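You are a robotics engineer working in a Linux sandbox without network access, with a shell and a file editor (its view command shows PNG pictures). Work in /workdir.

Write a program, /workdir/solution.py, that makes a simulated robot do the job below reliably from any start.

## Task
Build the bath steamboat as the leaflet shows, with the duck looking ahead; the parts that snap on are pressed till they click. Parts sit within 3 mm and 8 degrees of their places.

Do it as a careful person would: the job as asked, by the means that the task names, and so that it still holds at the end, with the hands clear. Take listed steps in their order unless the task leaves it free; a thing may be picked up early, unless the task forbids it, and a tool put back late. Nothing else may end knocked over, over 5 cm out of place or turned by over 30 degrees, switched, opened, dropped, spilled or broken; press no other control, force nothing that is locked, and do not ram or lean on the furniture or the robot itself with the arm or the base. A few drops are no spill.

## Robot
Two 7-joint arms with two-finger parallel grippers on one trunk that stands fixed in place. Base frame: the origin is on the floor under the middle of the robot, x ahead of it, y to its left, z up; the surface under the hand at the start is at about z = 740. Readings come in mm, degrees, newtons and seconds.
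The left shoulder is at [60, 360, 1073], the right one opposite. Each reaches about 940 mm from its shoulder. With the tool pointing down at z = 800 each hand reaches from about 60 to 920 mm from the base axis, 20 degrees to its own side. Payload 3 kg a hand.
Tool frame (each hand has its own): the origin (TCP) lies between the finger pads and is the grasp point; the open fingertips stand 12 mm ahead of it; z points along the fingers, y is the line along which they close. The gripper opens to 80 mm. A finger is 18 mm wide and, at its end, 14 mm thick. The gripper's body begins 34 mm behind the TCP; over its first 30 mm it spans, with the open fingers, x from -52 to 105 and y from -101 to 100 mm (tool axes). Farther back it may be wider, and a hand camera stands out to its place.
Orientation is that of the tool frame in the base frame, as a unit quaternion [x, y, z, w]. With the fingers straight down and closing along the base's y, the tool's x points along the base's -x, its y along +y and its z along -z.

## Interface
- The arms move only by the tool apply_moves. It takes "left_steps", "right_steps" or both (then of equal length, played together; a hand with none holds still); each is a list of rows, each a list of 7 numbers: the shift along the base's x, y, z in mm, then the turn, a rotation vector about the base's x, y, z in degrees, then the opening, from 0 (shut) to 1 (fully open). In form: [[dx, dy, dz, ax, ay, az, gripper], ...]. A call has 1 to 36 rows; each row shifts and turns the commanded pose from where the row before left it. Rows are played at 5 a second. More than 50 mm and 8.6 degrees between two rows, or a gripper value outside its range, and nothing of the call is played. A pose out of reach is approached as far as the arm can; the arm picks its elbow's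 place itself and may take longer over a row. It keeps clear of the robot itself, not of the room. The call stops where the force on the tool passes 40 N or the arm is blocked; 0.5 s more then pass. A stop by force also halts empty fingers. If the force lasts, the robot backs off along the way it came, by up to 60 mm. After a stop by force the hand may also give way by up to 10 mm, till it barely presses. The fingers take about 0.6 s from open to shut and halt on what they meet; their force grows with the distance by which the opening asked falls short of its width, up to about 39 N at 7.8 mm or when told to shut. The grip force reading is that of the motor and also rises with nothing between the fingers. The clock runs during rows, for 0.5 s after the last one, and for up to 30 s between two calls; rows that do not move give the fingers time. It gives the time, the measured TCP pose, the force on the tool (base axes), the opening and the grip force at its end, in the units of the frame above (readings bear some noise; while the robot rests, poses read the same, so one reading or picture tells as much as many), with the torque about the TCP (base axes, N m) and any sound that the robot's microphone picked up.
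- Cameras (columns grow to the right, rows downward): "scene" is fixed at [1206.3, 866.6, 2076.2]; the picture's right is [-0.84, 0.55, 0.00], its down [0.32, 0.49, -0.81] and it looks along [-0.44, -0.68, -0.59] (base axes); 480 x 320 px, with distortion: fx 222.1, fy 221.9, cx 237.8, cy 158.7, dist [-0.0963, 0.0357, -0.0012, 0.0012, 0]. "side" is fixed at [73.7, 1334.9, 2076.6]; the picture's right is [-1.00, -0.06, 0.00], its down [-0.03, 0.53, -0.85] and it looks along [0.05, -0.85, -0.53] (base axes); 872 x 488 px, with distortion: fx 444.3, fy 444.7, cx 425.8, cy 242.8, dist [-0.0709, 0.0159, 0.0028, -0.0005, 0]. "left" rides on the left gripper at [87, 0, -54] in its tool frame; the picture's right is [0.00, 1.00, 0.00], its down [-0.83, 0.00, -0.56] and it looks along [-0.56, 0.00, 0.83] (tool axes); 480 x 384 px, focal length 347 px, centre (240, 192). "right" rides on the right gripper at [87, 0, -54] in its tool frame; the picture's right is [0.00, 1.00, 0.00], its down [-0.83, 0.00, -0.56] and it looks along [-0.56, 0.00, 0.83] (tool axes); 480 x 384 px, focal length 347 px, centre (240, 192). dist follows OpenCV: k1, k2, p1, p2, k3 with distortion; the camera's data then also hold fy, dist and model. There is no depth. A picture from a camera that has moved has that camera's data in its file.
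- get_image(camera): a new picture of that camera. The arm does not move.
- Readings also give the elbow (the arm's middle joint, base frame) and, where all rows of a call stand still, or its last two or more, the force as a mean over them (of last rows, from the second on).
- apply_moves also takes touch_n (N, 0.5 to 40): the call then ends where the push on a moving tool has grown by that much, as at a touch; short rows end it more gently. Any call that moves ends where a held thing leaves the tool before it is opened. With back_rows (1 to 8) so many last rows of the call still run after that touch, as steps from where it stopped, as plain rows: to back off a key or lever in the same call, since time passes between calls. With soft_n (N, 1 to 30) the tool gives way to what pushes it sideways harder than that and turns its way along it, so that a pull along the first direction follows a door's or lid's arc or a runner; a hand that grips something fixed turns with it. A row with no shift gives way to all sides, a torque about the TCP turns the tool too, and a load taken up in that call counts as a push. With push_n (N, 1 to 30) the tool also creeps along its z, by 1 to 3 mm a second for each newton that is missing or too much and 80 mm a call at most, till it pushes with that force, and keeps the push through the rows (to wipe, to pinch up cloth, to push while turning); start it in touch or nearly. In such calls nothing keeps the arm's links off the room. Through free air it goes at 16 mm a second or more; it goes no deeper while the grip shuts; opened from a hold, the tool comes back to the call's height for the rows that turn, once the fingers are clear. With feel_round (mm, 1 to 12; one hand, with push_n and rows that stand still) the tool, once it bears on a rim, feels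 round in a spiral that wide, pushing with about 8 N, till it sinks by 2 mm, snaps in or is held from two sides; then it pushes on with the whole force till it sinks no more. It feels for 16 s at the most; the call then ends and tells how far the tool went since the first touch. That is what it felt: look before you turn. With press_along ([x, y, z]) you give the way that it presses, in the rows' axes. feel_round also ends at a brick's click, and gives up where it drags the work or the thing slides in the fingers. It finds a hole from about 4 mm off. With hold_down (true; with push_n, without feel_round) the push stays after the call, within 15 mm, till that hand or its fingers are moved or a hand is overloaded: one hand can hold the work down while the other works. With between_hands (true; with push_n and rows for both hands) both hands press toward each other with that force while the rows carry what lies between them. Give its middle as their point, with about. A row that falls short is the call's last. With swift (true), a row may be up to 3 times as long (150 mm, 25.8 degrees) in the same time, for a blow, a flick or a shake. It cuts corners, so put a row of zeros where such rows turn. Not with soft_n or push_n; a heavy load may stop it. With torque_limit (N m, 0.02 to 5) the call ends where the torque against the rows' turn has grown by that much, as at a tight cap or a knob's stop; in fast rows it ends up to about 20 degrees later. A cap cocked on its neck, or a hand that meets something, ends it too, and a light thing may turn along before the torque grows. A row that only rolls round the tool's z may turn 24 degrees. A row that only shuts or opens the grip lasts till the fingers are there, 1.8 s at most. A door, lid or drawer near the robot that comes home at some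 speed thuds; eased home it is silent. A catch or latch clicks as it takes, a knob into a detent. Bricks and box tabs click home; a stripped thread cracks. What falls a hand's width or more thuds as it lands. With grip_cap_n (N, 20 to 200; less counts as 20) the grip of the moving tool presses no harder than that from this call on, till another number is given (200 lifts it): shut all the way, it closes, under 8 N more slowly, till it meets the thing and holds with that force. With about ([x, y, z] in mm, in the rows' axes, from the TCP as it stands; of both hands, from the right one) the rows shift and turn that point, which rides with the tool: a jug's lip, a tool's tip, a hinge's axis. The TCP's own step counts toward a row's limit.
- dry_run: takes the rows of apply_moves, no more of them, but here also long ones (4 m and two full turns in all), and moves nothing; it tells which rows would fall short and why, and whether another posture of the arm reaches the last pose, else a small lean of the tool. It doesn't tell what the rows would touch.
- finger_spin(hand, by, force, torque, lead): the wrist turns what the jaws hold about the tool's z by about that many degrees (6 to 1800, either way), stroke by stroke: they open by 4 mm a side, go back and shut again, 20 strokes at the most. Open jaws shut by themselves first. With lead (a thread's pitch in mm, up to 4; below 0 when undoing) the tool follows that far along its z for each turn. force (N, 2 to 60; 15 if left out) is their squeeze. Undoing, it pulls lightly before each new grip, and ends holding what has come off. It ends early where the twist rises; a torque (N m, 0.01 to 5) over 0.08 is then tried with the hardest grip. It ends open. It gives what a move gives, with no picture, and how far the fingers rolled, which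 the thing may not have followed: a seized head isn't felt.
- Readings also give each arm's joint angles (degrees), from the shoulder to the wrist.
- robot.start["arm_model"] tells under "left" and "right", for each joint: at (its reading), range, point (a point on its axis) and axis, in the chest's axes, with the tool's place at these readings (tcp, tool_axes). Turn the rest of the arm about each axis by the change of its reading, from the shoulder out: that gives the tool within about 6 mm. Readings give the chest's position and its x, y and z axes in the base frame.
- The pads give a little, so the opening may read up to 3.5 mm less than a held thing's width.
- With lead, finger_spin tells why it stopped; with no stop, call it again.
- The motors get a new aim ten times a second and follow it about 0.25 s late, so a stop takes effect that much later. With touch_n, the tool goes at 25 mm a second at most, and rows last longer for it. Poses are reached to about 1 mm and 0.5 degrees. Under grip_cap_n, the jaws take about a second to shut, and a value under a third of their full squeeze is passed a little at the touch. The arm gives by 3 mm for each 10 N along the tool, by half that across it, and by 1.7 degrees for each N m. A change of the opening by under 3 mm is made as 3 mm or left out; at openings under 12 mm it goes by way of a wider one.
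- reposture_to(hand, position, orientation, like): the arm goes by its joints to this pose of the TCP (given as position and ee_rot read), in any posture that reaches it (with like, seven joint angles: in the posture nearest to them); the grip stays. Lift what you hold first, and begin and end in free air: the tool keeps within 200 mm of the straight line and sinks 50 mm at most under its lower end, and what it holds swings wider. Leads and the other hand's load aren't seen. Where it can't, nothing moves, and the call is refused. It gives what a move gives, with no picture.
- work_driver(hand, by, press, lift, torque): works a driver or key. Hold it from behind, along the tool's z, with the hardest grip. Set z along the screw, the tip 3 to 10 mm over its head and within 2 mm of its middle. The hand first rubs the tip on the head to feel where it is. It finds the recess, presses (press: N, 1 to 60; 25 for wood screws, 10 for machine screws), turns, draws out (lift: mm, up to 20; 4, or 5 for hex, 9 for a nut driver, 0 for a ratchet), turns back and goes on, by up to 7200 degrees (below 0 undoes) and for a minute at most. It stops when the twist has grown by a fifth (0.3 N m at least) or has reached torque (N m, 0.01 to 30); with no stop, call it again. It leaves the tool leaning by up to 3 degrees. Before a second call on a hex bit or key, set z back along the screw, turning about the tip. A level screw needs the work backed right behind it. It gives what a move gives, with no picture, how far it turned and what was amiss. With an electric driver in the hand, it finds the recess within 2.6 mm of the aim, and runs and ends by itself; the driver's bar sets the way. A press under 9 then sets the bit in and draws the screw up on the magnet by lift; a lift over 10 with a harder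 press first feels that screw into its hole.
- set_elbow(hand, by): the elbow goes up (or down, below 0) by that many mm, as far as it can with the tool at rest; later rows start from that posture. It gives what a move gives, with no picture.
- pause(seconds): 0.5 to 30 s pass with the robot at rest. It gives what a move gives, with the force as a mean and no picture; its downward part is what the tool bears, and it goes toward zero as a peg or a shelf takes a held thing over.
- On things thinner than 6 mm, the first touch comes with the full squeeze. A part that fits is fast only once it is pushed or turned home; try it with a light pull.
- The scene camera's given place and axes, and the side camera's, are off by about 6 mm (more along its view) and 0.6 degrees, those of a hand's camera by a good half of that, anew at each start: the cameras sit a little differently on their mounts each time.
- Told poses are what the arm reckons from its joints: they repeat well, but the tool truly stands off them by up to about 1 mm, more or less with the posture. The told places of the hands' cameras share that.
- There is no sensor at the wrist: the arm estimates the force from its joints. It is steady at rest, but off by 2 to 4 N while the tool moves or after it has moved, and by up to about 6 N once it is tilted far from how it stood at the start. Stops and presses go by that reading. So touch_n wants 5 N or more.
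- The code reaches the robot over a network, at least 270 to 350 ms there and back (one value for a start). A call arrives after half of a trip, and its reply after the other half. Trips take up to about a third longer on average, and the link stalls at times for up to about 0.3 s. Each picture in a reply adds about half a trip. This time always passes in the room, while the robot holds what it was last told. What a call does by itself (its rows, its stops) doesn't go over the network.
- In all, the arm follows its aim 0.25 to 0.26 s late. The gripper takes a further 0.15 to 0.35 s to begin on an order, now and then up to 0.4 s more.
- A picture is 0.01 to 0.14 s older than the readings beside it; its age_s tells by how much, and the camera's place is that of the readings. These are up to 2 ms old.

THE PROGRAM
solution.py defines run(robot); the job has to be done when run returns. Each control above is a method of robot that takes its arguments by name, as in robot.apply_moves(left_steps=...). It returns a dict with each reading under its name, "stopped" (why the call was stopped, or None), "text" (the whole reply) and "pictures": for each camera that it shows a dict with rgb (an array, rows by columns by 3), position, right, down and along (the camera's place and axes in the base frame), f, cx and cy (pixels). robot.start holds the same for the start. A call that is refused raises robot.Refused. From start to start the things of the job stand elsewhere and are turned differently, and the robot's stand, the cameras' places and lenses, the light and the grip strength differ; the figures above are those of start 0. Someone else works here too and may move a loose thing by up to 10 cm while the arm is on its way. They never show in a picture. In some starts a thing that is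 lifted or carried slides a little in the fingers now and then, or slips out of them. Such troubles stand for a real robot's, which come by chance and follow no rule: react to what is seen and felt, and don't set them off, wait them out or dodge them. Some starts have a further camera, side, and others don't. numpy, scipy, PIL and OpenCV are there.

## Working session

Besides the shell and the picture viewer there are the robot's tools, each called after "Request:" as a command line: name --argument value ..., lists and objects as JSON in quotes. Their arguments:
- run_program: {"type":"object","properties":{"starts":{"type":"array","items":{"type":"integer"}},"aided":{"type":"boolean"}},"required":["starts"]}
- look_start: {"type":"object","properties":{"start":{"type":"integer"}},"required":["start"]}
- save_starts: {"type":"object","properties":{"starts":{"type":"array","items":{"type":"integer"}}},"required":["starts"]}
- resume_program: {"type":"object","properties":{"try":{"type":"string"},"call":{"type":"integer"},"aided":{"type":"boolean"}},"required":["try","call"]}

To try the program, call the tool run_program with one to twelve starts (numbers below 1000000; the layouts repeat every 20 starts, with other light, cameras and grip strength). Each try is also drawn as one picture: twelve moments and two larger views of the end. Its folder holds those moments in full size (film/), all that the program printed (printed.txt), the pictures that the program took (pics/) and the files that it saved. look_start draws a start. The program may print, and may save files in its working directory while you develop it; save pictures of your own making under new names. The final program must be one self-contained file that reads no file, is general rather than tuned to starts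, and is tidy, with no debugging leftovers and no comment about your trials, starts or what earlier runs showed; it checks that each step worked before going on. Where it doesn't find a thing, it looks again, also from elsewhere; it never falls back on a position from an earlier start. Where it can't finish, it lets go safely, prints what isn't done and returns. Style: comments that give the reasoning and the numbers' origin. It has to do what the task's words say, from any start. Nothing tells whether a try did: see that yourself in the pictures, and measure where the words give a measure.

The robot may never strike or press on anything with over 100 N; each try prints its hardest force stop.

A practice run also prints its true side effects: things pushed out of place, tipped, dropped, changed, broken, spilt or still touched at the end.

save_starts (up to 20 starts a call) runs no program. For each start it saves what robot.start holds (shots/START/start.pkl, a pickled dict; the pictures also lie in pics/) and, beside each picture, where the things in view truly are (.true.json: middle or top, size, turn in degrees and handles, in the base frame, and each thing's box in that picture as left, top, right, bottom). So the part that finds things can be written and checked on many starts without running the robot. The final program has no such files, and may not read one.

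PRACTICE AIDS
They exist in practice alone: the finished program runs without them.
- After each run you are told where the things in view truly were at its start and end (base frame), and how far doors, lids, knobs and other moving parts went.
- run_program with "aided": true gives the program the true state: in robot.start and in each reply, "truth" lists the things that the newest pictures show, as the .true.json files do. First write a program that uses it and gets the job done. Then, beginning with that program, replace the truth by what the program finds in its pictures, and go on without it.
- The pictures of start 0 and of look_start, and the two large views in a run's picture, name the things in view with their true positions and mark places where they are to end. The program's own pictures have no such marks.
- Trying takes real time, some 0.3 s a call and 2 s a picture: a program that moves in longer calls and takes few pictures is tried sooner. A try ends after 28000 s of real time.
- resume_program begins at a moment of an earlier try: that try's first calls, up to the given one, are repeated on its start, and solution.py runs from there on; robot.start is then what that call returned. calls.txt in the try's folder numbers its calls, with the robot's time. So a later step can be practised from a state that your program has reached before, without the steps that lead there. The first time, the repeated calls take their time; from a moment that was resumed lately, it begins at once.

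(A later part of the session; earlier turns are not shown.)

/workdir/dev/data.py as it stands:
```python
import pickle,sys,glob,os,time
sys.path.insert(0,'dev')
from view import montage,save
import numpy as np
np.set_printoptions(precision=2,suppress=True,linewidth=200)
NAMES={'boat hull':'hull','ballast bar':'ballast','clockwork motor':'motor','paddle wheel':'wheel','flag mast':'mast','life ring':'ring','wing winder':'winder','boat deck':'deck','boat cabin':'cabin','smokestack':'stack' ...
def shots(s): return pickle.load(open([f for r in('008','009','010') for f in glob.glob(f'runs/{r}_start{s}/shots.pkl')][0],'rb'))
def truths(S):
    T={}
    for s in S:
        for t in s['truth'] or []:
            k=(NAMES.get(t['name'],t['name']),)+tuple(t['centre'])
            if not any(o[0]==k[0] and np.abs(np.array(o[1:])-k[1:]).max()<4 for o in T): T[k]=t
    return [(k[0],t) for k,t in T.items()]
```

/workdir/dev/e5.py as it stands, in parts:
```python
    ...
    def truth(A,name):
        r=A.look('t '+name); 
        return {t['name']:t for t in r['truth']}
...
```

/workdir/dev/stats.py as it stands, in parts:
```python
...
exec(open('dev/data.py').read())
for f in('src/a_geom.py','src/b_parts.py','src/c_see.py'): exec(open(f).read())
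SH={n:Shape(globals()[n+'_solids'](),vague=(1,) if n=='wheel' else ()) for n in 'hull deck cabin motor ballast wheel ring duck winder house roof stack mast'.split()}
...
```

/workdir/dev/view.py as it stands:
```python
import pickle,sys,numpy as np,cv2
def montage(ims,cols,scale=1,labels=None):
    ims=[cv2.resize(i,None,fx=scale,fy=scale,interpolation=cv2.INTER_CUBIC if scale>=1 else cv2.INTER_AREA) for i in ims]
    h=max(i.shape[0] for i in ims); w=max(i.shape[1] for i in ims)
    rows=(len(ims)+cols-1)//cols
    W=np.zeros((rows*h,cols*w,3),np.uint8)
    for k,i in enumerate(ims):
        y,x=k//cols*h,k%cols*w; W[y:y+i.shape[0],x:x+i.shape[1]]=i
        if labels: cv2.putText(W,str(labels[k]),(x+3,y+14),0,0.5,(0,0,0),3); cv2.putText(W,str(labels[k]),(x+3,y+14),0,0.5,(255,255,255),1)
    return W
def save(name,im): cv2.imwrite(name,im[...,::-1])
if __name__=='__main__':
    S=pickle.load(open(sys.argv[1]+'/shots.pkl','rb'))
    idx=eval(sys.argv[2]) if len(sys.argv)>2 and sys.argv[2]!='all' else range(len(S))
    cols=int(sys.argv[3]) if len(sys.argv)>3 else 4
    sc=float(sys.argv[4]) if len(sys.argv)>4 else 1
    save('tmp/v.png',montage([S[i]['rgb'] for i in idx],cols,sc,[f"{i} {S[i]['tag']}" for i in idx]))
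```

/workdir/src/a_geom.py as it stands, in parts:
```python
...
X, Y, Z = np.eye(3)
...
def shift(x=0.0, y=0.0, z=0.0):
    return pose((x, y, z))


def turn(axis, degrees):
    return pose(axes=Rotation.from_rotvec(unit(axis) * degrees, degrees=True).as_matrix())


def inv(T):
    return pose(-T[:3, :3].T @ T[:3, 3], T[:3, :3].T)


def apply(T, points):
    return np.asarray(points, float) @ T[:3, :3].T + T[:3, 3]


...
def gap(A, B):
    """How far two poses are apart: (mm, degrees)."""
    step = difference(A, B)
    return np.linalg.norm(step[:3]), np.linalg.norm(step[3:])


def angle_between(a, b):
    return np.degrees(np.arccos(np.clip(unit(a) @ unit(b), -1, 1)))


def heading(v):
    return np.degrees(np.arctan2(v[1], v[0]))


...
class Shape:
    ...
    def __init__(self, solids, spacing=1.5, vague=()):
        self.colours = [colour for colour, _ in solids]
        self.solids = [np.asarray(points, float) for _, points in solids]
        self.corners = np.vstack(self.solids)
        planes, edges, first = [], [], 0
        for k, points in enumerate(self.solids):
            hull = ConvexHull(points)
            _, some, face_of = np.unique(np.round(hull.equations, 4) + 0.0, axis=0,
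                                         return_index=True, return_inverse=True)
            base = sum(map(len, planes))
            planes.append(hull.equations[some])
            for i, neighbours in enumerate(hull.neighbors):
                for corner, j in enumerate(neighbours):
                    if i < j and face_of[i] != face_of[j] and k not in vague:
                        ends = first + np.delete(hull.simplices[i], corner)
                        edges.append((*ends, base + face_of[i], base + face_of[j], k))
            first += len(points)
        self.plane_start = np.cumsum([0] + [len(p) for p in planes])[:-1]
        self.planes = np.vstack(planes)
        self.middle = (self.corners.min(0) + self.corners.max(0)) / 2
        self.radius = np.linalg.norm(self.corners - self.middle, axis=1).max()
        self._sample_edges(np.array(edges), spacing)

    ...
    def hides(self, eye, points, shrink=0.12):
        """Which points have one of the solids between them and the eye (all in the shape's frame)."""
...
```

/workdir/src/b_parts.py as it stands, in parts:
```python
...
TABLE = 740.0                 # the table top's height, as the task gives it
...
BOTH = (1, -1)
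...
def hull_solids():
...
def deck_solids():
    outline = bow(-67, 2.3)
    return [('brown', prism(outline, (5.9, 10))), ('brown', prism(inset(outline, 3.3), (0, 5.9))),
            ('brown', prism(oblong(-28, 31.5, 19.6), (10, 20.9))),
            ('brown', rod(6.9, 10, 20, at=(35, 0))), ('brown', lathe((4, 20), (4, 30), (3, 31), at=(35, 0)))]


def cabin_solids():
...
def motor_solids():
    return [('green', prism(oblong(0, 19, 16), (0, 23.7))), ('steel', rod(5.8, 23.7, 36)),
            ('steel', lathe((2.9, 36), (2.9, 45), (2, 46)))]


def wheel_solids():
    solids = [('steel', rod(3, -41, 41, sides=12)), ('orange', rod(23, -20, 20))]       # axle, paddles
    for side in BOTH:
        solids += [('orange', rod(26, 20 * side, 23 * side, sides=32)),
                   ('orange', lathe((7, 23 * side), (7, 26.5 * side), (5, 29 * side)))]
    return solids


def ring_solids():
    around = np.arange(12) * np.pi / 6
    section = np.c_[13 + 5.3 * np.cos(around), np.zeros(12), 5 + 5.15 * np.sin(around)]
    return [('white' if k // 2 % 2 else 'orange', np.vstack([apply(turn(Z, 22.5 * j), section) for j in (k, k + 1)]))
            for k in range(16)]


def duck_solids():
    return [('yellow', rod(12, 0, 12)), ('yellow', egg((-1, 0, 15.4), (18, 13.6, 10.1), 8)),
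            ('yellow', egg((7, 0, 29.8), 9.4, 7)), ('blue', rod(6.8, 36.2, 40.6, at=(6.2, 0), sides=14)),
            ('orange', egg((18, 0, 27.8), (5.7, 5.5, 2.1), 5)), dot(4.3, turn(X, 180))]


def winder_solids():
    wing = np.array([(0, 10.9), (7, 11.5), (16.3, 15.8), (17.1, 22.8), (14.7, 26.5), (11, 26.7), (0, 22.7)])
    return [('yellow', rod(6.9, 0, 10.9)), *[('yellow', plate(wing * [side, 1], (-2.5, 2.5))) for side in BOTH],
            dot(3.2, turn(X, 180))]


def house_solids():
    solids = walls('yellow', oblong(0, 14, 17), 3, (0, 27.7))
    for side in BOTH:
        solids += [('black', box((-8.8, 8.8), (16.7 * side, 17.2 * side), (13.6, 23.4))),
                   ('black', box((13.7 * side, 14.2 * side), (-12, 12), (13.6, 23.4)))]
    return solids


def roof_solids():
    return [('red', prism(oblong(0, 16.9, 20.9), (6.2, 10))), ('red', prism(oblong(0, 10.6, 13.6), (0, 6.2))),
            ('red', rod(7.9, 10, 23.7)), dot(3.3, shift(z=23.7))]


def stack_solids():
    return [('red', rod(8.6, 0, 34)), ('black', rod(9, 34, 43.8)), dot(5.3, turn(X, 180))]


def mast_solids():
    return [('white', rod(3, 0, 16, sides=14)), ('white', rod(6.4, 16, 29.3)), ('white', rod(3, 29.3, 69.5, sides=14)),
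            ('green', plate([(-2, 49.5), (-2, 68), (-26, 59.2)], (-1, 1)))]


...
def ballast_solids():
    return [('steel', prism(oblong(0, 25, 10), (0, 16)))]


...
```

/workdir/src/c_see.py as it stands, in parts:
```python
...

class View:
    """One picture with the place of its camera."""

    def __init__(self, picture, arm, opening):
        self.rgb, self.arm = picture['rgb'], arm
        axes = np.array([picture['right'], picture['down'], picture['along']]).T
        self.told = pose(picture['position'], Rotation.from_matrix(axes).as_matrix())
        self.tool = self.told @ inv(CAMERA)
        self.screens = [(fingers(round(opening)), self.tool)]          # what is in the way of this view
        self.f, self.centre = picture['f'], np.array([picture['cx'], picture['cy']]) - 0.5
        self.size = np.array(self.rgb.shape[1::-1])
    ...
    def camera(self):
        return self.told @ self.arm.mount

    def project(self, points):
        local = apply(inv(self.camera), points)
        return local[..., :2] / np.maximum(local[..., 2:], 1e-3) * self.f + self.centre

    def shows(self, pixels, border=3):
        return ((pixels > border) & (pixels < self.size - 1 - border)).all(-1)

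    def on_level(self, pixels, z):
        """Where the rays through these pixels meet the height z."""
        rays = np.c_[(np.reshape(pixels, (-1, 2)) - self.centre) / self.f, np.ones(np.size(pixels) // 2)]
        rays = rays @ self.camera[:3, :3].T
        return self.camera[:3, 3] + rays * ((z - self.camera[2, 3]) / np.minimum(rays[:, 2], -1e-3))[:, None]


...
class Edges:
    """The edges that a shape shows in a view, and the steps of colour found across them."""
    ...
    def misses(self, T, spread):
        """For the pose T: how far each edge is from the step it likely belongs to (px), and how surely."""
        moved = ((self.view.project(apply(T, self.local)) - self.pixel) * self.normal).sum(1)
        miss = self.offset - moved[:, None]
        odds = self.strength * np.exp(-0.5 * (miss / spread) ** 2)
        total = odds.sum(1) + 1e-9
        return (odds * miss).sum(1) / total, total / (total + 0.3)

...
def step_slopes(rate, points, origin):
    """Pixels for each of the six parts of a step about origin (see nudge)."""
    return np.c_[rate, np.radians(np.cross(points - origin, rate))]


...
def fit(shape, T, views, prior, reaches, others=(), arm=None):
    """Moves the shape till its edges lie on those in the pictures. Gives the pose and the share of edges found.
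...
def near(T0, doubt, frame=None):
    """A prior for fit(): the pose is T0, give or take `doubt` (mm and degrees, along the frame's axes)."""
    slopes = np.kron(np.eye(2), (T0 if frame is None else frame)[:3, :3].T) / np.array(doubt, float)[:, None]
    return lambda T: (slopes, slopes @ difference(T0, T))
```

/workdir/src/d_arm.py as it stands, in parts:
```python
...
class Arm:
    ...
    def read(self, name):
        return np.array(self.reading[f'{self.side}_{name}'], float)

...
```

View /workdir/tmp/v.png

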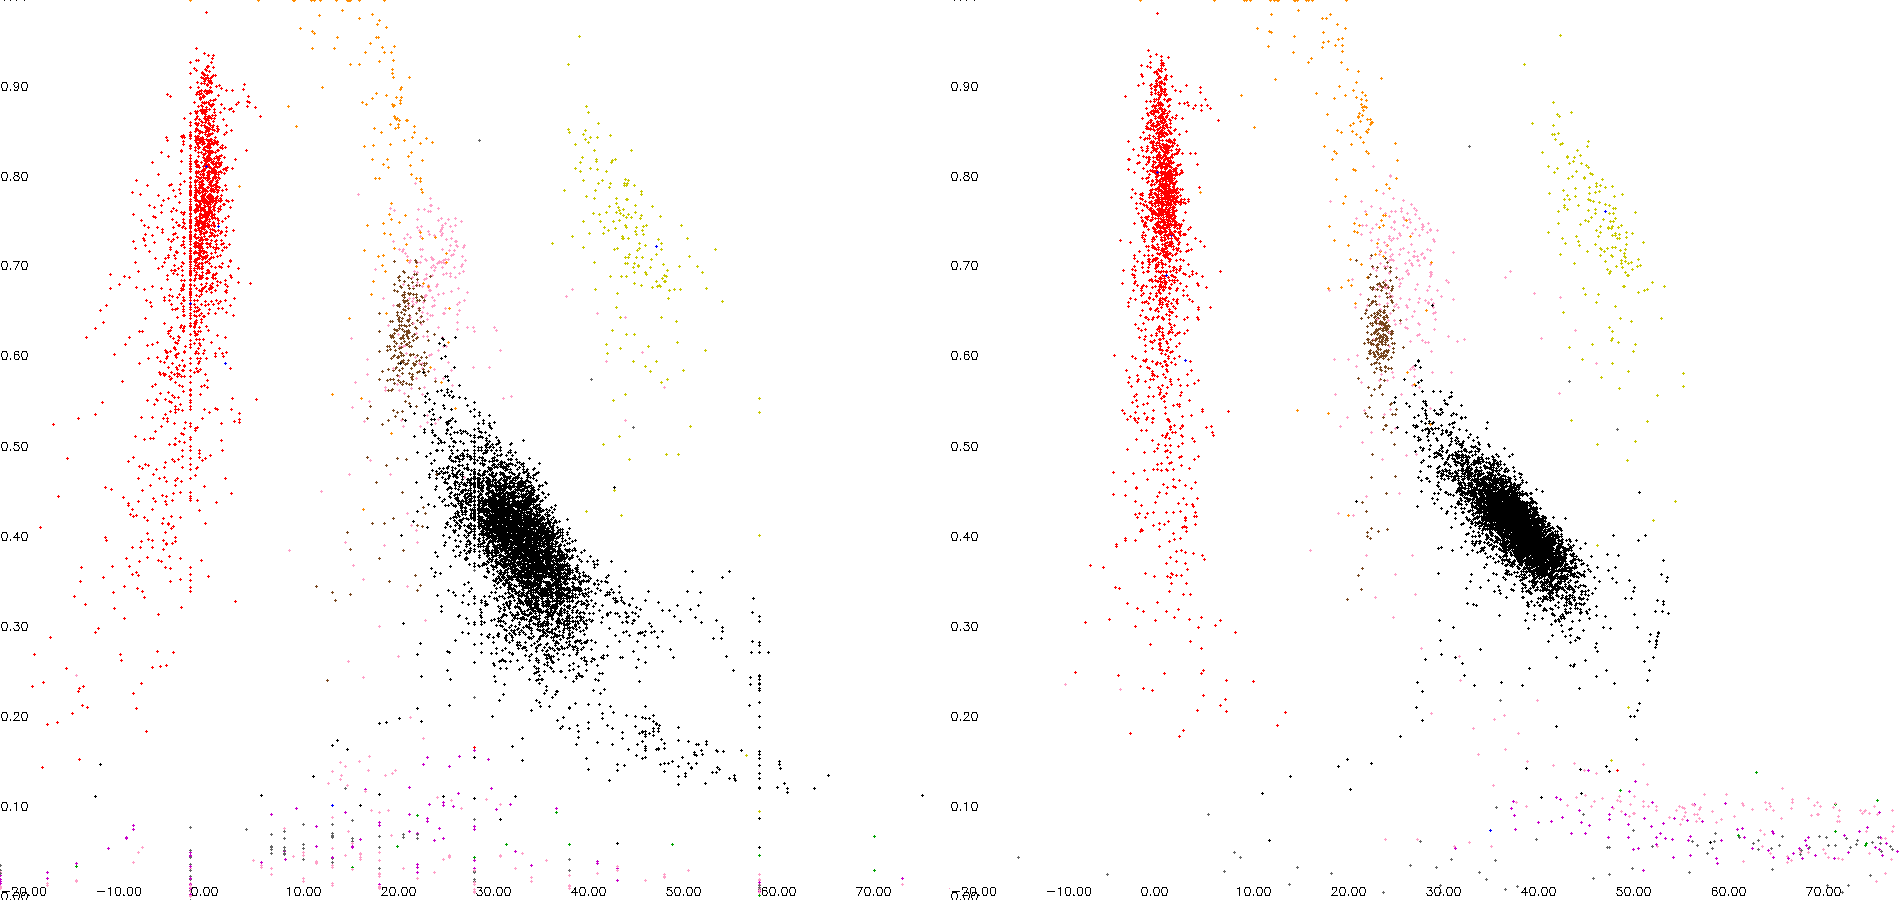

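```bash
cd /workdir && python - <<'E'
b=open('src/b_parts.py').read()
b+='''

class Part(Shape):
    """A part of the kit.

    seat: its place in the hull's frame. twins: turns that leave it as it was. rests: the ways it can lie."""

    def __init__(self, name, solids, seat, folds=1, flips=False, rests=None, vague=()):
        super().__init__(solids, vague=vague)
        self.name, self.seat, self.round = name, seat, folds > 4
        about_middle = [shift(*self.middle * Z) @ turn(X, a) @ shift(*-self.middle * Z) for a in (0, 180)[:1 + flips]]
        self.twins = [turn(Z, 360 * k / folds) @ flip for flip in about_middle for k in range(folds)]
        self.rests = []
        for rest in rests or [np.eye(4), turn(Y, 90), turn(Y, -90), turn(X, 90), turn(X, -90), turn(X, 180)]:
            if not any(np.allclose((rest @ twin)[2, :3], other[2, :3]) for twin in self.twins for other in self.rests):
                self.rests.append(rest)

    def twin_near(self, T, other):
        """Of the poses that look like T, the one that is turned most like the other."""
        return max((T @ twin for twin in self.twins), key=lambda A: (A[:3, :3] * other[:3, :3]).sum())


ROUND = 24                    # a round part is tried every 15 degrees
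UPRIGHT = [np.eye(4)]

HULL = Part('hull', hull_solids(), np.eye(4), rests=UPRIGHT)
MOTOR = Part('motor', motor_solids(), shift(-44, 0, 6), folds=2)
BALLAST = Part('ballast', ballast_solids(), shift(29, 0, 6), folds=2, flips=True)
WHEEL = Part('wheel', wheel_solids(), shift(-106, 0, 30) @ turn(Z, 90) @ turn(Y, 90), folds=ROUND, flips=True,
             rests=[turn(Y, 90)], vague=[1])
DECK = Part('deck', deck_solids(), shift(52, 0, 28))
RING = Part('ring', ring_solids(), shift(87, 0, 38), folds=4, rests=UPRIGHT)
DUCK = Part('duck', duck_solids(), shift(87, 0, 48))
WINDER = Part('winder', winder_solids(), shift(-44, 0, 42), folds=2)
CABIN = Part('cabin', cabin_solids(), shift(24, 0, 38))
STACKS = [Part('stack', stack_solids(), shift(3, 12 * side, 68), folds=ROUND) for side in BOTH]
HOUSE = Part('wheelhouse', house_solids(), shift(42, 0, 68), folds=2)
ROOF = Part('roof', roof_solids(), shift(42, 0, 90), folds=2)
MAST = Part('mast', mast_solids(), shift(42, 0, 99))
'''
open('src/b_parts.py','w').write(b)
g=open('src/a_geom.py').read()
g=g.replace('''        self.corners = np.vstack(self.solids)
''','''        self.corners = np.vstack(self.solids)
        self.centres = np.array([points.mean(0) for points in self.solids])
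        self.splits = np.cumsum([len(points) for points in self.solids])[:-1]
''')
open('src/a_geom.py','w').write(g)
c=open('src/c_see.py').read()
c=c.replace('''

class View:''','''

# What each colour may look like once the picture is balanced on the table's wood:
# the ranges of hue (degrees), saturation and brightness (the wood's is 1).
WOOD = np.array([1.19, 1.0, 0.73])
ANY = (-999, 999)
COLOURS = dict(red=((-16, 12), (0.25, 2), (0.1, 9)), orange=((9, 32), (0.55, 2), (0.1, 9)),
               brown=((14, 28), (0.33, 2), (0.1, 9)), yellow=((34, 68), (0.5, 2), (0.1, 9)),
               green=((85, 175), (0.18, 2), (0.1, 9)), blue=((195, 240), (0.3, 2), (0.1, 9)),
               white=(ANY, (-1, 0.19), (0.6, 9)), steel=(ANY, (-1, 0.19), (0.6, 9)),
               grey=(ANY, (-1, 0.2), (0.15, 0.95)), black=(ANY, ANY, (-1, 0.42)),
               wood=((24, 66), (0.17, 0.58), (0.4, 9)))
PALETTE = list(COLOURS)


def wood_colour(views):
    """The mean colour of the table top in these pictures, leaving out what is too bright to tell."""
    rgb = np.vstack([view.rgb[::4, ::4] for view in views])
    hue, saturation, value = cv2.split(cv2.cvtColor(rgb.astype('f'), cv2.COLOR_RGB2HSV))
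    return np.median(rgb[(abs(hue - 42) < 18) & (abs(saturation - 0.33) < 0.22) & (abs(value - 180) < 70)], axis=0)


class View:''')
c=c.replace('''    def project(self, points):
        local''','''    @functools.cached_property
    def match(self):
        """For each colour: how well each pixel matches it, from 0 to 1."""
        rgb = cv2.GaussianBlur((self.rgb * WOOD / WOOD[0] / self.arm.wood).astype('f'), (0, 0), 0.6)
        hue, saturation, value = cv2.split(cv2.cvtColor(rgb, cv2.COLOR_RGB2HSV))
        channels, blurs = ((hue + 60) % 360 - 60, saturation, value), (4, 0.1, 0.3)
        return {name: np.prod([np.clip(np.minimum(x - low, high - x) / blur + 0.5, 0, 1)
                               for x, (low, high), blur in zip(channels, ranges, blurs)], axis=0)
                for name, ranges in COLOURS.items()}

    def scale(self, point):
        """Pixels for each mm at this point."""
        return self.f / max(apply(inv(self.camera), point)[2], 1.0)

    def paint(self, shape, T, canvas, origin=0, zoom=1.0):
        """Draws the shape, far solids first; a pixel gets 1 + its colour's number."""
        local = apply(inv(self.camera) @ T, shape.corners)
        pixels = (local[:, :2] / np.maximum(local[:, 2:], 5.0) * self.f + self.centre - origin) * zoom
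        outlines = np.split(np.int32(16 * pixels), shape.splits)
        for k in np.argsort(-np.linalg.norm(apply(T, shape.centres) - self.camera[:3, 3], axis=1)):
            cv2.fillConvexPoly(canvas, cv2.convexHull(outlines[k]), 1 + PALETTE.index(shape.colours[k]), shift=4)
        return canvas

    def covered(self, things):
        """The pixels that these things (shape, pose) or the fingers cover."""
        canvas = np.zeros(self.rgb.shape[:2], np.uint8)
        for shape, T in [*self.screens, *things]:
            self.paint(shape, T, canvas)
        return canvas > 0

    def project(self, points):
        local''')
open('src/c_see.py','w').write(c)
E
cat > src/c_seek.py <<'E'


# ======================================================================================
# Finding parts
# ======================================================================================

def resting(T0, shape, floor):
    """A prior for fit(): the shape is about at T0, lies on the floor, and is likely to lie square.

    Both give way if the pictures disagree, as for a part that leans on a rim."""
    loose = near(T0, [20, 20, 10, 15, 15, 20])

    def prior(T):
        corners = apply(T, shape.corners)
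        above = corners[:, 2] - floor(corners)
        lowest = above.argmin()
        k = abs(T[2, :3]).argmax()
        askew = np.degrees(np.cross(T[:3, k] * np.sign(T[2, k]), Z))
        weights = 1 / np.hypot([0.8, 1.0, 1.0], [above[lowest], *[np.linalg.norm(askew)] * 2])
        slopes = np.vstack([step_slopes(Z[None], corners[[lowest]], T[:3, 3]), np.eye(6)[3:5]])
        return (np.vstack([loose(T)[0], slopes * weights[:, None]]),
                np.r_[loose(T)[1], np.r_[-above[lowest], askew[:2]] * weights])
    return prior


class Evidence:
    """How much each pixel of a view speaks for each colour of a part: the log of how much likelier
    it is as that colour than as a sample of its surroundings. What other things cover counts a bit against."""

    def __init__(self, view, part, others, scale):
        self.view, self.part = view, part
        self.open = ~view.covered(others)
        window = (int(4 * part.radius * scale) | 1,) * 2
        self.maps = {}
        for colour in set(part.colours):
            match = view.match[colour]
            odds = (0.9 * match + 0.1) / (0.7 * cv2.blur(match * self.open, window) + 0.3)
            self.maps[1 + PALETTE.index(colour)] = np.where(self.open, np.log(odds), -0.1).astype('f')

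    def weigh(self, T):
        """For the part at T: the evidence (in mm² of sure pixels), the share of pixels that match, and the share seen."""
        view, part = self.view, self.part
        painted = view.paint(part, T, np.zeros(self.open.shape, np.uint8))
        scale = view.scale(apply(T, part.middle))
        total = sum(values[painted == label].sum() for label, values in self.maps.items())
        matched = sum(view.match[PALETTE[label - 1]][(painted == label) & self.open].sum() for label in self.maps)
        seen = np.count_nonzero(painted[self.open])
        inside = view.shows(view.project(apply(T, part.corners)), 0).mean()
        return total / scale ** 2, matched / max(seen, 1), inside * seen / max(np.count_nonzero(painted), 1)

    def seeds(self, scale):
        """The pixels around which the part's colours gather, with the area (mm²) that they have there."""
        hint = np.max([values for label, values in self.maps.items() if PALETTE[label - 1] != 'black'], axis=0)
        spread = 0.45 * self.part.radius * scale
        density = cv2.GaussianBlur(np.maximum(hint, 0), (0, 0), spread, borderType=cv2.BORDER_CONSTANT)
        peaks = (density == cv2.dilate(density, np.ones((int(2 * spread) | 1,) * 2))) & (density > 0.06)
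        return [(density[v, u], np.array([u, v], float)) for v, u in zip(*np.nonzero(peaks))]

    def guesses(self, pixel, floor):
        """Tries the part at every rest and heading around the pixel. Gives (evidence, pose), the best first."""
        view, part = self.view, self.part
        spot = view.on_level(pixel, TABLE + 15)[0]
        half, slack = 26, 14                             # px of a drawing, in which the part's radius is 22
        zoom = 22 / (part.radius * view.scale(spot))
        warp = np.c_[np.eye(2) * zoom, half + slack - pixel * zoom]
        around = {label: cv2.warpAffine(cv2.GaussianBlur(values, (0, 0), 0.4 / zoom), warp,
                                        (2 * (half + slack) + 1,) * 2, borderValue=-0.1)
                  for label, values in self.maps.items()}
        found = []
        for rest in part.rests:
            height = -apply(rest, part.corners - part.middle)[:, 2].min()
            middle = view.on_level(pixel, floor(spot[None])[0] + height)[0]
            folds = sum(np.allclose((rest @ twin)[2, :3], rest[2, :3]) for twin in part.twins)
            for yaw in np.arange(0, 360 / folds, 12):
                T = shift(*middle) @ turn(Z, yaw) @ rest @ shift(*-part.middle)
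                drawn = view.paint(part, T, np.zeros((2 * half + 1,) * 2, np.uint8), pixel - half / zoom, zoom)
                sums = sum(cv2.matchTemplate(values, (drawn == label).astype('f'), cv2.TM_CCORR)
                           for label, values in around.items())
                _, best, _, at = cv2.minMaxLoc(sums)
                moved = view.on_level(pixel + (np.array(at) - slack) / zoom, middle[2])[0] - middle
                found.append((best * (part.radius / 22) ** 2, shift(*moved) @ T))
        return sorted(found, key=lambda guess: -guess[0])


def off_centre(view, point):
    """How far out in the picture a point is: 0 in the middle, 1 at the border or behind a finger."""
    to_tool = inv(view.tool)
    behind = view.screens[0][0].hides(apply(to_tool, view.camera[:3, 3]), apply(to_tool, [point]), shrink=-3)[0]
    return max(abs(view.project(point) / view.size * 2 - 1).max(), behind)


def search(part, views, others, floor, allowed):
    """Looks for a part in these views, wherever allowed(point). Gives (quality, pose), the best first."""
    seeds, evidence = [], {}
    for view in views:
        scale = view.scale(view.on_level(view.centre, TABLE)[0])
        evidence[view] = Evidence(view, part, others, scale)
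        for density, pixel in evidence[view].seeds(scale):
            spot = view.on_level(pixel, TABLE + 15)[0]
            if allowed(spot) and off_centre(view, spot) < min(off_centre(v, spot) for v in views) + 0.1:
                seeds.append((density, pixel, view))
    guesses = []
    for _, pixel, view in sorted(seeds, key=lambda seed: -seed[0])[:7]:
        guesses += [(amount, T, view) for amount, T in evidence[view].guesses(pixel, floor)[:40]]
    results, tried = [], []
    for amount, T, view in sorted(guesses, key=lambda guess: -guess[0]):
        if len(tried) == 10 or amount < 0:
            break
        if any(d < part.radius and a < 35 for d, a in (gap(part.twin_near(T, other), other) for other in tried)):
            continue
        tried.append(T)
        showing = [v for v in views if v is view or off_centre(v, apply(T, part.middle)) < 0.9]
        T, edges = fit(part, T, showing, resting(T, part, floor), (5, 3, 2, 1.5), others)
        results.append((edges, *evidence[view].weigh(T), T))
    return results
E
cat > dev/per.py <<'E'
import types
exec(open('dev/data.py').read())
for f in('src/a_geom.py','src/b_parts.py','src/c_see.py','src/c_seek.py'): exec(open(f).read())
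P=dict(hull=HULL,deck=DECK,cabin=CABIN,wheel=WHEEL,motor=MOTOR,duck=DUCK,house=HOUSE,roof=ROOF,ring=RING,stack=STACKS[0],stack2=STACKS[1],winder=WINDER,ballast=BALLAST,mast=MAST)
allT=pickle.load(open('tmp/truth.pkl','rb')); MO=pickle.load(open('tmp/mounts.pkl','rb'))
def load(s):
    arms={h:types.SimpleNamespace(mount=MO[s,h],side=h) for h in('left','right')}
    V=[]
    for x in shots(s):
        v=View(x,arms[x['cam']],80); v.tag=x['tag']; V.append(v)
    for a in arms.values(): a.wood=wood_colour([v for v in V if v.arm is a and v.tag=='survey'])
    return arms,V
def err(n,T,s):
    p=P[n]; c=apply(T,p.middle); best=None
    for k,t in allT[s]:
        if k==n.rstrip('2'):
            d=c-t['centre']
            if best is None or np.linalg.norm(d)<np.linalg.norm(best[0]): best=(d,t)
    d,t=best
    yaw=heading(T[:3,0]); tilt=angle_between(T[:3,2],Z)
    return d,yaw,t['yaw'],tilt,t['tilt']
def overlay(v,shape,T,screens=(),out=240,pad=10):
    e=Edges(v,shape,T,3,[*v.screens,*screens],5000)
    c=v.project(apply(T,shape.corners)); lo,hi=np.maximum(c.min(0),0),np.minimum(c.max(0),v.size); m=(lo+hi)/2; r=max((hi-lo).max()/2,5)+pad
    k=out/(2*r); A=np.array([[k,0,-(m[0]-r)*k],[0,k,-(m[1]-r)*k]])
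    im=(255*(cv2.warpAffine(v.rgb,A,(out,out),flags=cv2.INTER_CUBIC)/255.)**.8).astype(np.uint8)
    _,w=e.misses(T,.8)
    for p,q in zip(e.pixel,w): cv2.circle(im,tuple(np.int32((p-(m-r))*k*8)),7,(0,255,0) if q>.3 else (255,0,255),-1,cv2.LINE_AA,3)
    return im
E
cat > tmp/t.py <<'E'
exec(open('dev/per.py').read())
for s in eval(sys.argv[1]):
    arms,V=load(s); SV=[v for v in V if v.tag=='survey']
    trays=[shift(*t['centre'][:2],740)@turn(Z,t['yaw']+90) for n,t in allT[s] if 'tray' in n]
    def floor(p): return 740+4*np.any([(abs(apply(inv(T),p)[:,:2])<[133,128]).all(1) for T in trays],0)
    lf=[t for n,t in allT[s] if n=='leaflet'][0]; L=shift(*lf['centre'][:2],740)@turn(Z,lf['yaw'])
    def allowed(p): return 515<p[0]<965 and not (abs(apply(inv(L),p)[:2])<[225,103]).all() and abs(p[1])<620
    others=[]
    for n,p in P.items():
        t=time.time(); R=search(p,SV,others,floor,allowed); t=time.time()-t
        R.sort(key=lambda r:-r[1]*r[0])
        if not R: print(s,n,'none'); continue
        o=''
        for r in R[:3]:
            d,y,ty,tl,ttl=err(n,r[-1],s); o+=f' | e{r[0]:.2f} a{r[1]:4.0f} m{r[2]:.2f} d{np.linalg.norm(d):5.1f} y{(y-ty+180)%360-180:4.0f} t{tl:3.0f}/{ttl}'
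        print(s,f'{n:7s} {t:.1f}s',o); others.append((p,R[0][-1]))
E
python tmp/t.py [0,2]
```

```text
0 hull    0.5s  | e0.56 a12109 m0.93 d  1.7 y   1 t  1/0 | e0.33 a9079 m0.87 d 35.0 y-176 t  1/0 | e0.22 a2584 m0.71 d 75.5 y  41 t  1/0
0 deck    0.7s  | e0.70 a8267 m0.99 d  1.4 y   0 t  0/0 | e0.55 a7271 m0.91 d  4.2 y   0 t179/0 | e0.34 a5397 m0.83 d 15.1 y-159 t169/0
0 cabin   2.2s  | e0.72 a3372 m0.96 d  1.1 y  -0 t  0/0 | e0.55 a3357 m0.96 d  1.3 y 180 t  1/0 | e0.27 a1685 m0.77 d  2.9 y 151 t  2/0
0 wheel   0.3s  | e0.72 a2051 m0.86 d  1.2 y -84 t 89/90 | e0.36 a1014 m0.71 d  2.2 y 180 t 90/90 | e0.37 a 890 m0.70 d  1.0 y 109 t 90/90
0 motor   0.8s  | e0.75 a1288 m0.98 d  1.1 y-180 t  1/0 | e0.75 a1288 m0.98 d  1.1 y 180 t  1/0 | e0.75 a1212 m0.90 d 16.6 y-180 t180/0
0 duck    2.4s  | e0.67 a 602 m0.80 d  2.3 y  -0 t 91/99 | e0.56 a 582 m0.84 d 10.1 y  77 t 90/99 | e0.47 a 452 m0.74 d  2.9 y-125 t 90/99
0 house   0.4s  | e0.64 a 926 m0.81 d  2.5 y 119 t 92/0 | e0.68 a 688 m0.75 d  1.3 y  -1 t179/0 | e0.56 a 719 m0.78 d  4.9 y-178 t 90/0
0 roof    0.6s  | e0.73 a 982 m0.86 d  1.6 y  -0 t  0/0 | e0.51 a1051 m0.87 d  8.7 y  -0 t179/0 | e0.32 a 743 m0.95 d 10.6 y-105 t 99/0
0 ring    0.1s  | e0.75 a 455 m0.74 d  1.3 y  -0 t  0/0
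0 stack   0.3s  | e0.74 a 837 m0.92 d  1.2 y-177 t 90/89 | e0.73 a 690 m0.85 d  0.7 y  97 t 89/89 | e0.58 a 625 m0.82 d 10.4 y-171 t 90/89
0 stack2  0.2s  | e0.73 a 695 m0.85 d  0.7 y  97 t 89/89 | e0.62 a 463 m0.73 d 10.1 y  98 t 90/89 | e0.41 a 329 m0.68 d  0.5 y  70 t 90/89
0 winder  0.4s  | e0.69 a 364 m0.68 d  1.5 y   2 t 90/104 | e0.56 a 374 m0.68 d  4.0 y 121 t 90/104 | e0.48 a 331 m0.66 d  4.0 y-124 t 90/104
0 ballast 0.4s  | e0.72 a 714 m0.88 d  1.4 y-180 t  0/0 | e0.51 a 685 m0.87 d  5.3 y-179 t 80/0 | e0.39 a 464 m0.95 d 20.7 y  82 t 88/0
0 mast    1.1s  | e0.72 a 634 m0.80 d  2.1 y  -2 t 92/95 | e0.65 a 378 m0.78 d 10.5 y  62 t 90/95 | e0.53 a 410 m0.78 d  9.3 y 106 t 90/95
2 hull    0.6s  | e0.69 a14424 m0.94 d  1.8 y  -0 t  1/0 | e0.36 a10226 m0.83 d 29.2 y-179 t  1/0 | e0.25 a3169 m0.64 d  6.8 y -34 t  1/0
2 deck    0.7s  | e0.70 a8323 m1.00 d  1.1 y   0 t  0/0 | e0.55 a7579 m0.93 d  5.6 y   0 t178/0 | e0.34 a5456 m0.84 d 15.8 y-160 t171/0
2 cabin   2.1s  | e0.71 a3263 m0.97 d  1.3 y  -1 t  0/0 | e0.54 a3229 m0.96 d  2.1 y 179 t  2/0 | e0.28 a1854 m0.80 d  1.0 y  26 t  0/0
2 wheel   0.3s  | e0.71 a1977 m0.85 d  1.3 y -82 t 90/90 | e0.34 a1003 m0.71 d  3.7 y 178 t 90/90 | e0.37 a 749 m0.68 d  2.1 y 107 t 87/90
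2 motor   0.8s  | e0.74 a1238 m0.97 d  0.8 y 180 t  0/0 | e0.75 a1138 m0.89 d 17.8 y 180 t180/0 | e0.51 a1003 m0.89 d  0.9 y 104 t  0/0
2 duck    2.6s  | e0.33 a  72 m0.51 d645.2 y  13 t 90/107 | e0.29 a  48 m0.51 d644.1 y-133 t 90/107 | e0.41 a  27 m0.53 d 13.6 y -55 t177/107
2 house   0.6s  | e0.65 a 500 m0.71 d  1.3 y   0 t179/0 | e0.54 a 408 m0.60 d  1.3 y -31 t 91/0 | e0.59 a 317 m0.58 d  2.4 y -89 t 89/0
2 roof    0.6s  | e0.73 a 955 m0.85 d  1.6 y 180 t  1/0 | e0.53 a1040 m0.87 d  8.7 y 180 t180/0 | e0.29 a 782 m0.98 d  5.6 y 122 t 90/0
2 ring none
2 stack   0.3s  | e0.75 a 788 m0.85 d  1.4 y-177 t 90/89 | e0.75 a 713 m0.85 d  0.8 y-175 t 90/89 | e0.59 a 341 m0.69 d  9.2 y-173 t 90/89
2 stack2  0.3s  | e0.75 a 713 m0.85 d  0.8 y-175 t 90/89 | e0.59 a 341 m0.69 d  9.2 y-173 t 90/89 | e0.48 a 393 m0.70 d  1.1 y -73 t 90/89
2 winder  0.7s  | e0.48 a 288 m0.87 d649.5 y -31 t  0/104 | e0.43 a 233 m0.83 d652.9 y  74 t 88/104 | e0.43 a 226 m0.81 d649.0 y  32 t 90/104
2 ballast 0.5s  | e0.21 a 946 m0.93 d721.0 y  68 t  0/0 | e0.21 a 928 m0.94 d721.8 y  68 t 90/0 | e0.14 a 761 m0.93 d696.3 y 124 t  0/0
2 mast    1.5s  | e0.09 a 413 m0.94 d148.7 y -61 t 90/95 | e0.08 a 442 m0.98 d146.1 y 178 t 90/95 | e0.08 a 376 m0.96 d151.7 y -99 t 90/95
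```

```bash
cd /workdir && cat > tmp/t2.py <<'E'
exec(open('dev/per.py').read())
col=dict(red=(255,0,0),orange=(255,140,0),brown=(120,70,30),yellow=(255,255,0),green=(0,200,0),blue=(0,0,255),white=(255,255,255),grey=(110,110,110),wood=(190,170,130),black=(0,0,0))
def cls(v):
    k=list(col); m=np.array([v.match[c]*(.6 if c in('black','grey') else .9 if c in('brown','wood') else 1) for c in k]); im=np.array([col[c] for c in k],np.uint8)[m.argmax(0)]; im[m.max(0)<.3]=(255,0,255); return im
ims=[];lab=[]
for s,i in eval(sys.argv[1]):
    arms,V=load(s); ims+=[V[i].rgb,cls(V[i])]; lab+=[f'{s}.{i} {V[i].arm.wood}','']
save('tmp/v.png',montage(ims,4,1,lab))
E
python tmp/t2.py "[(2,10),(2,9),(15,1),(16,10),(0,10),(5,1)]"
```

```text
(no output)
```

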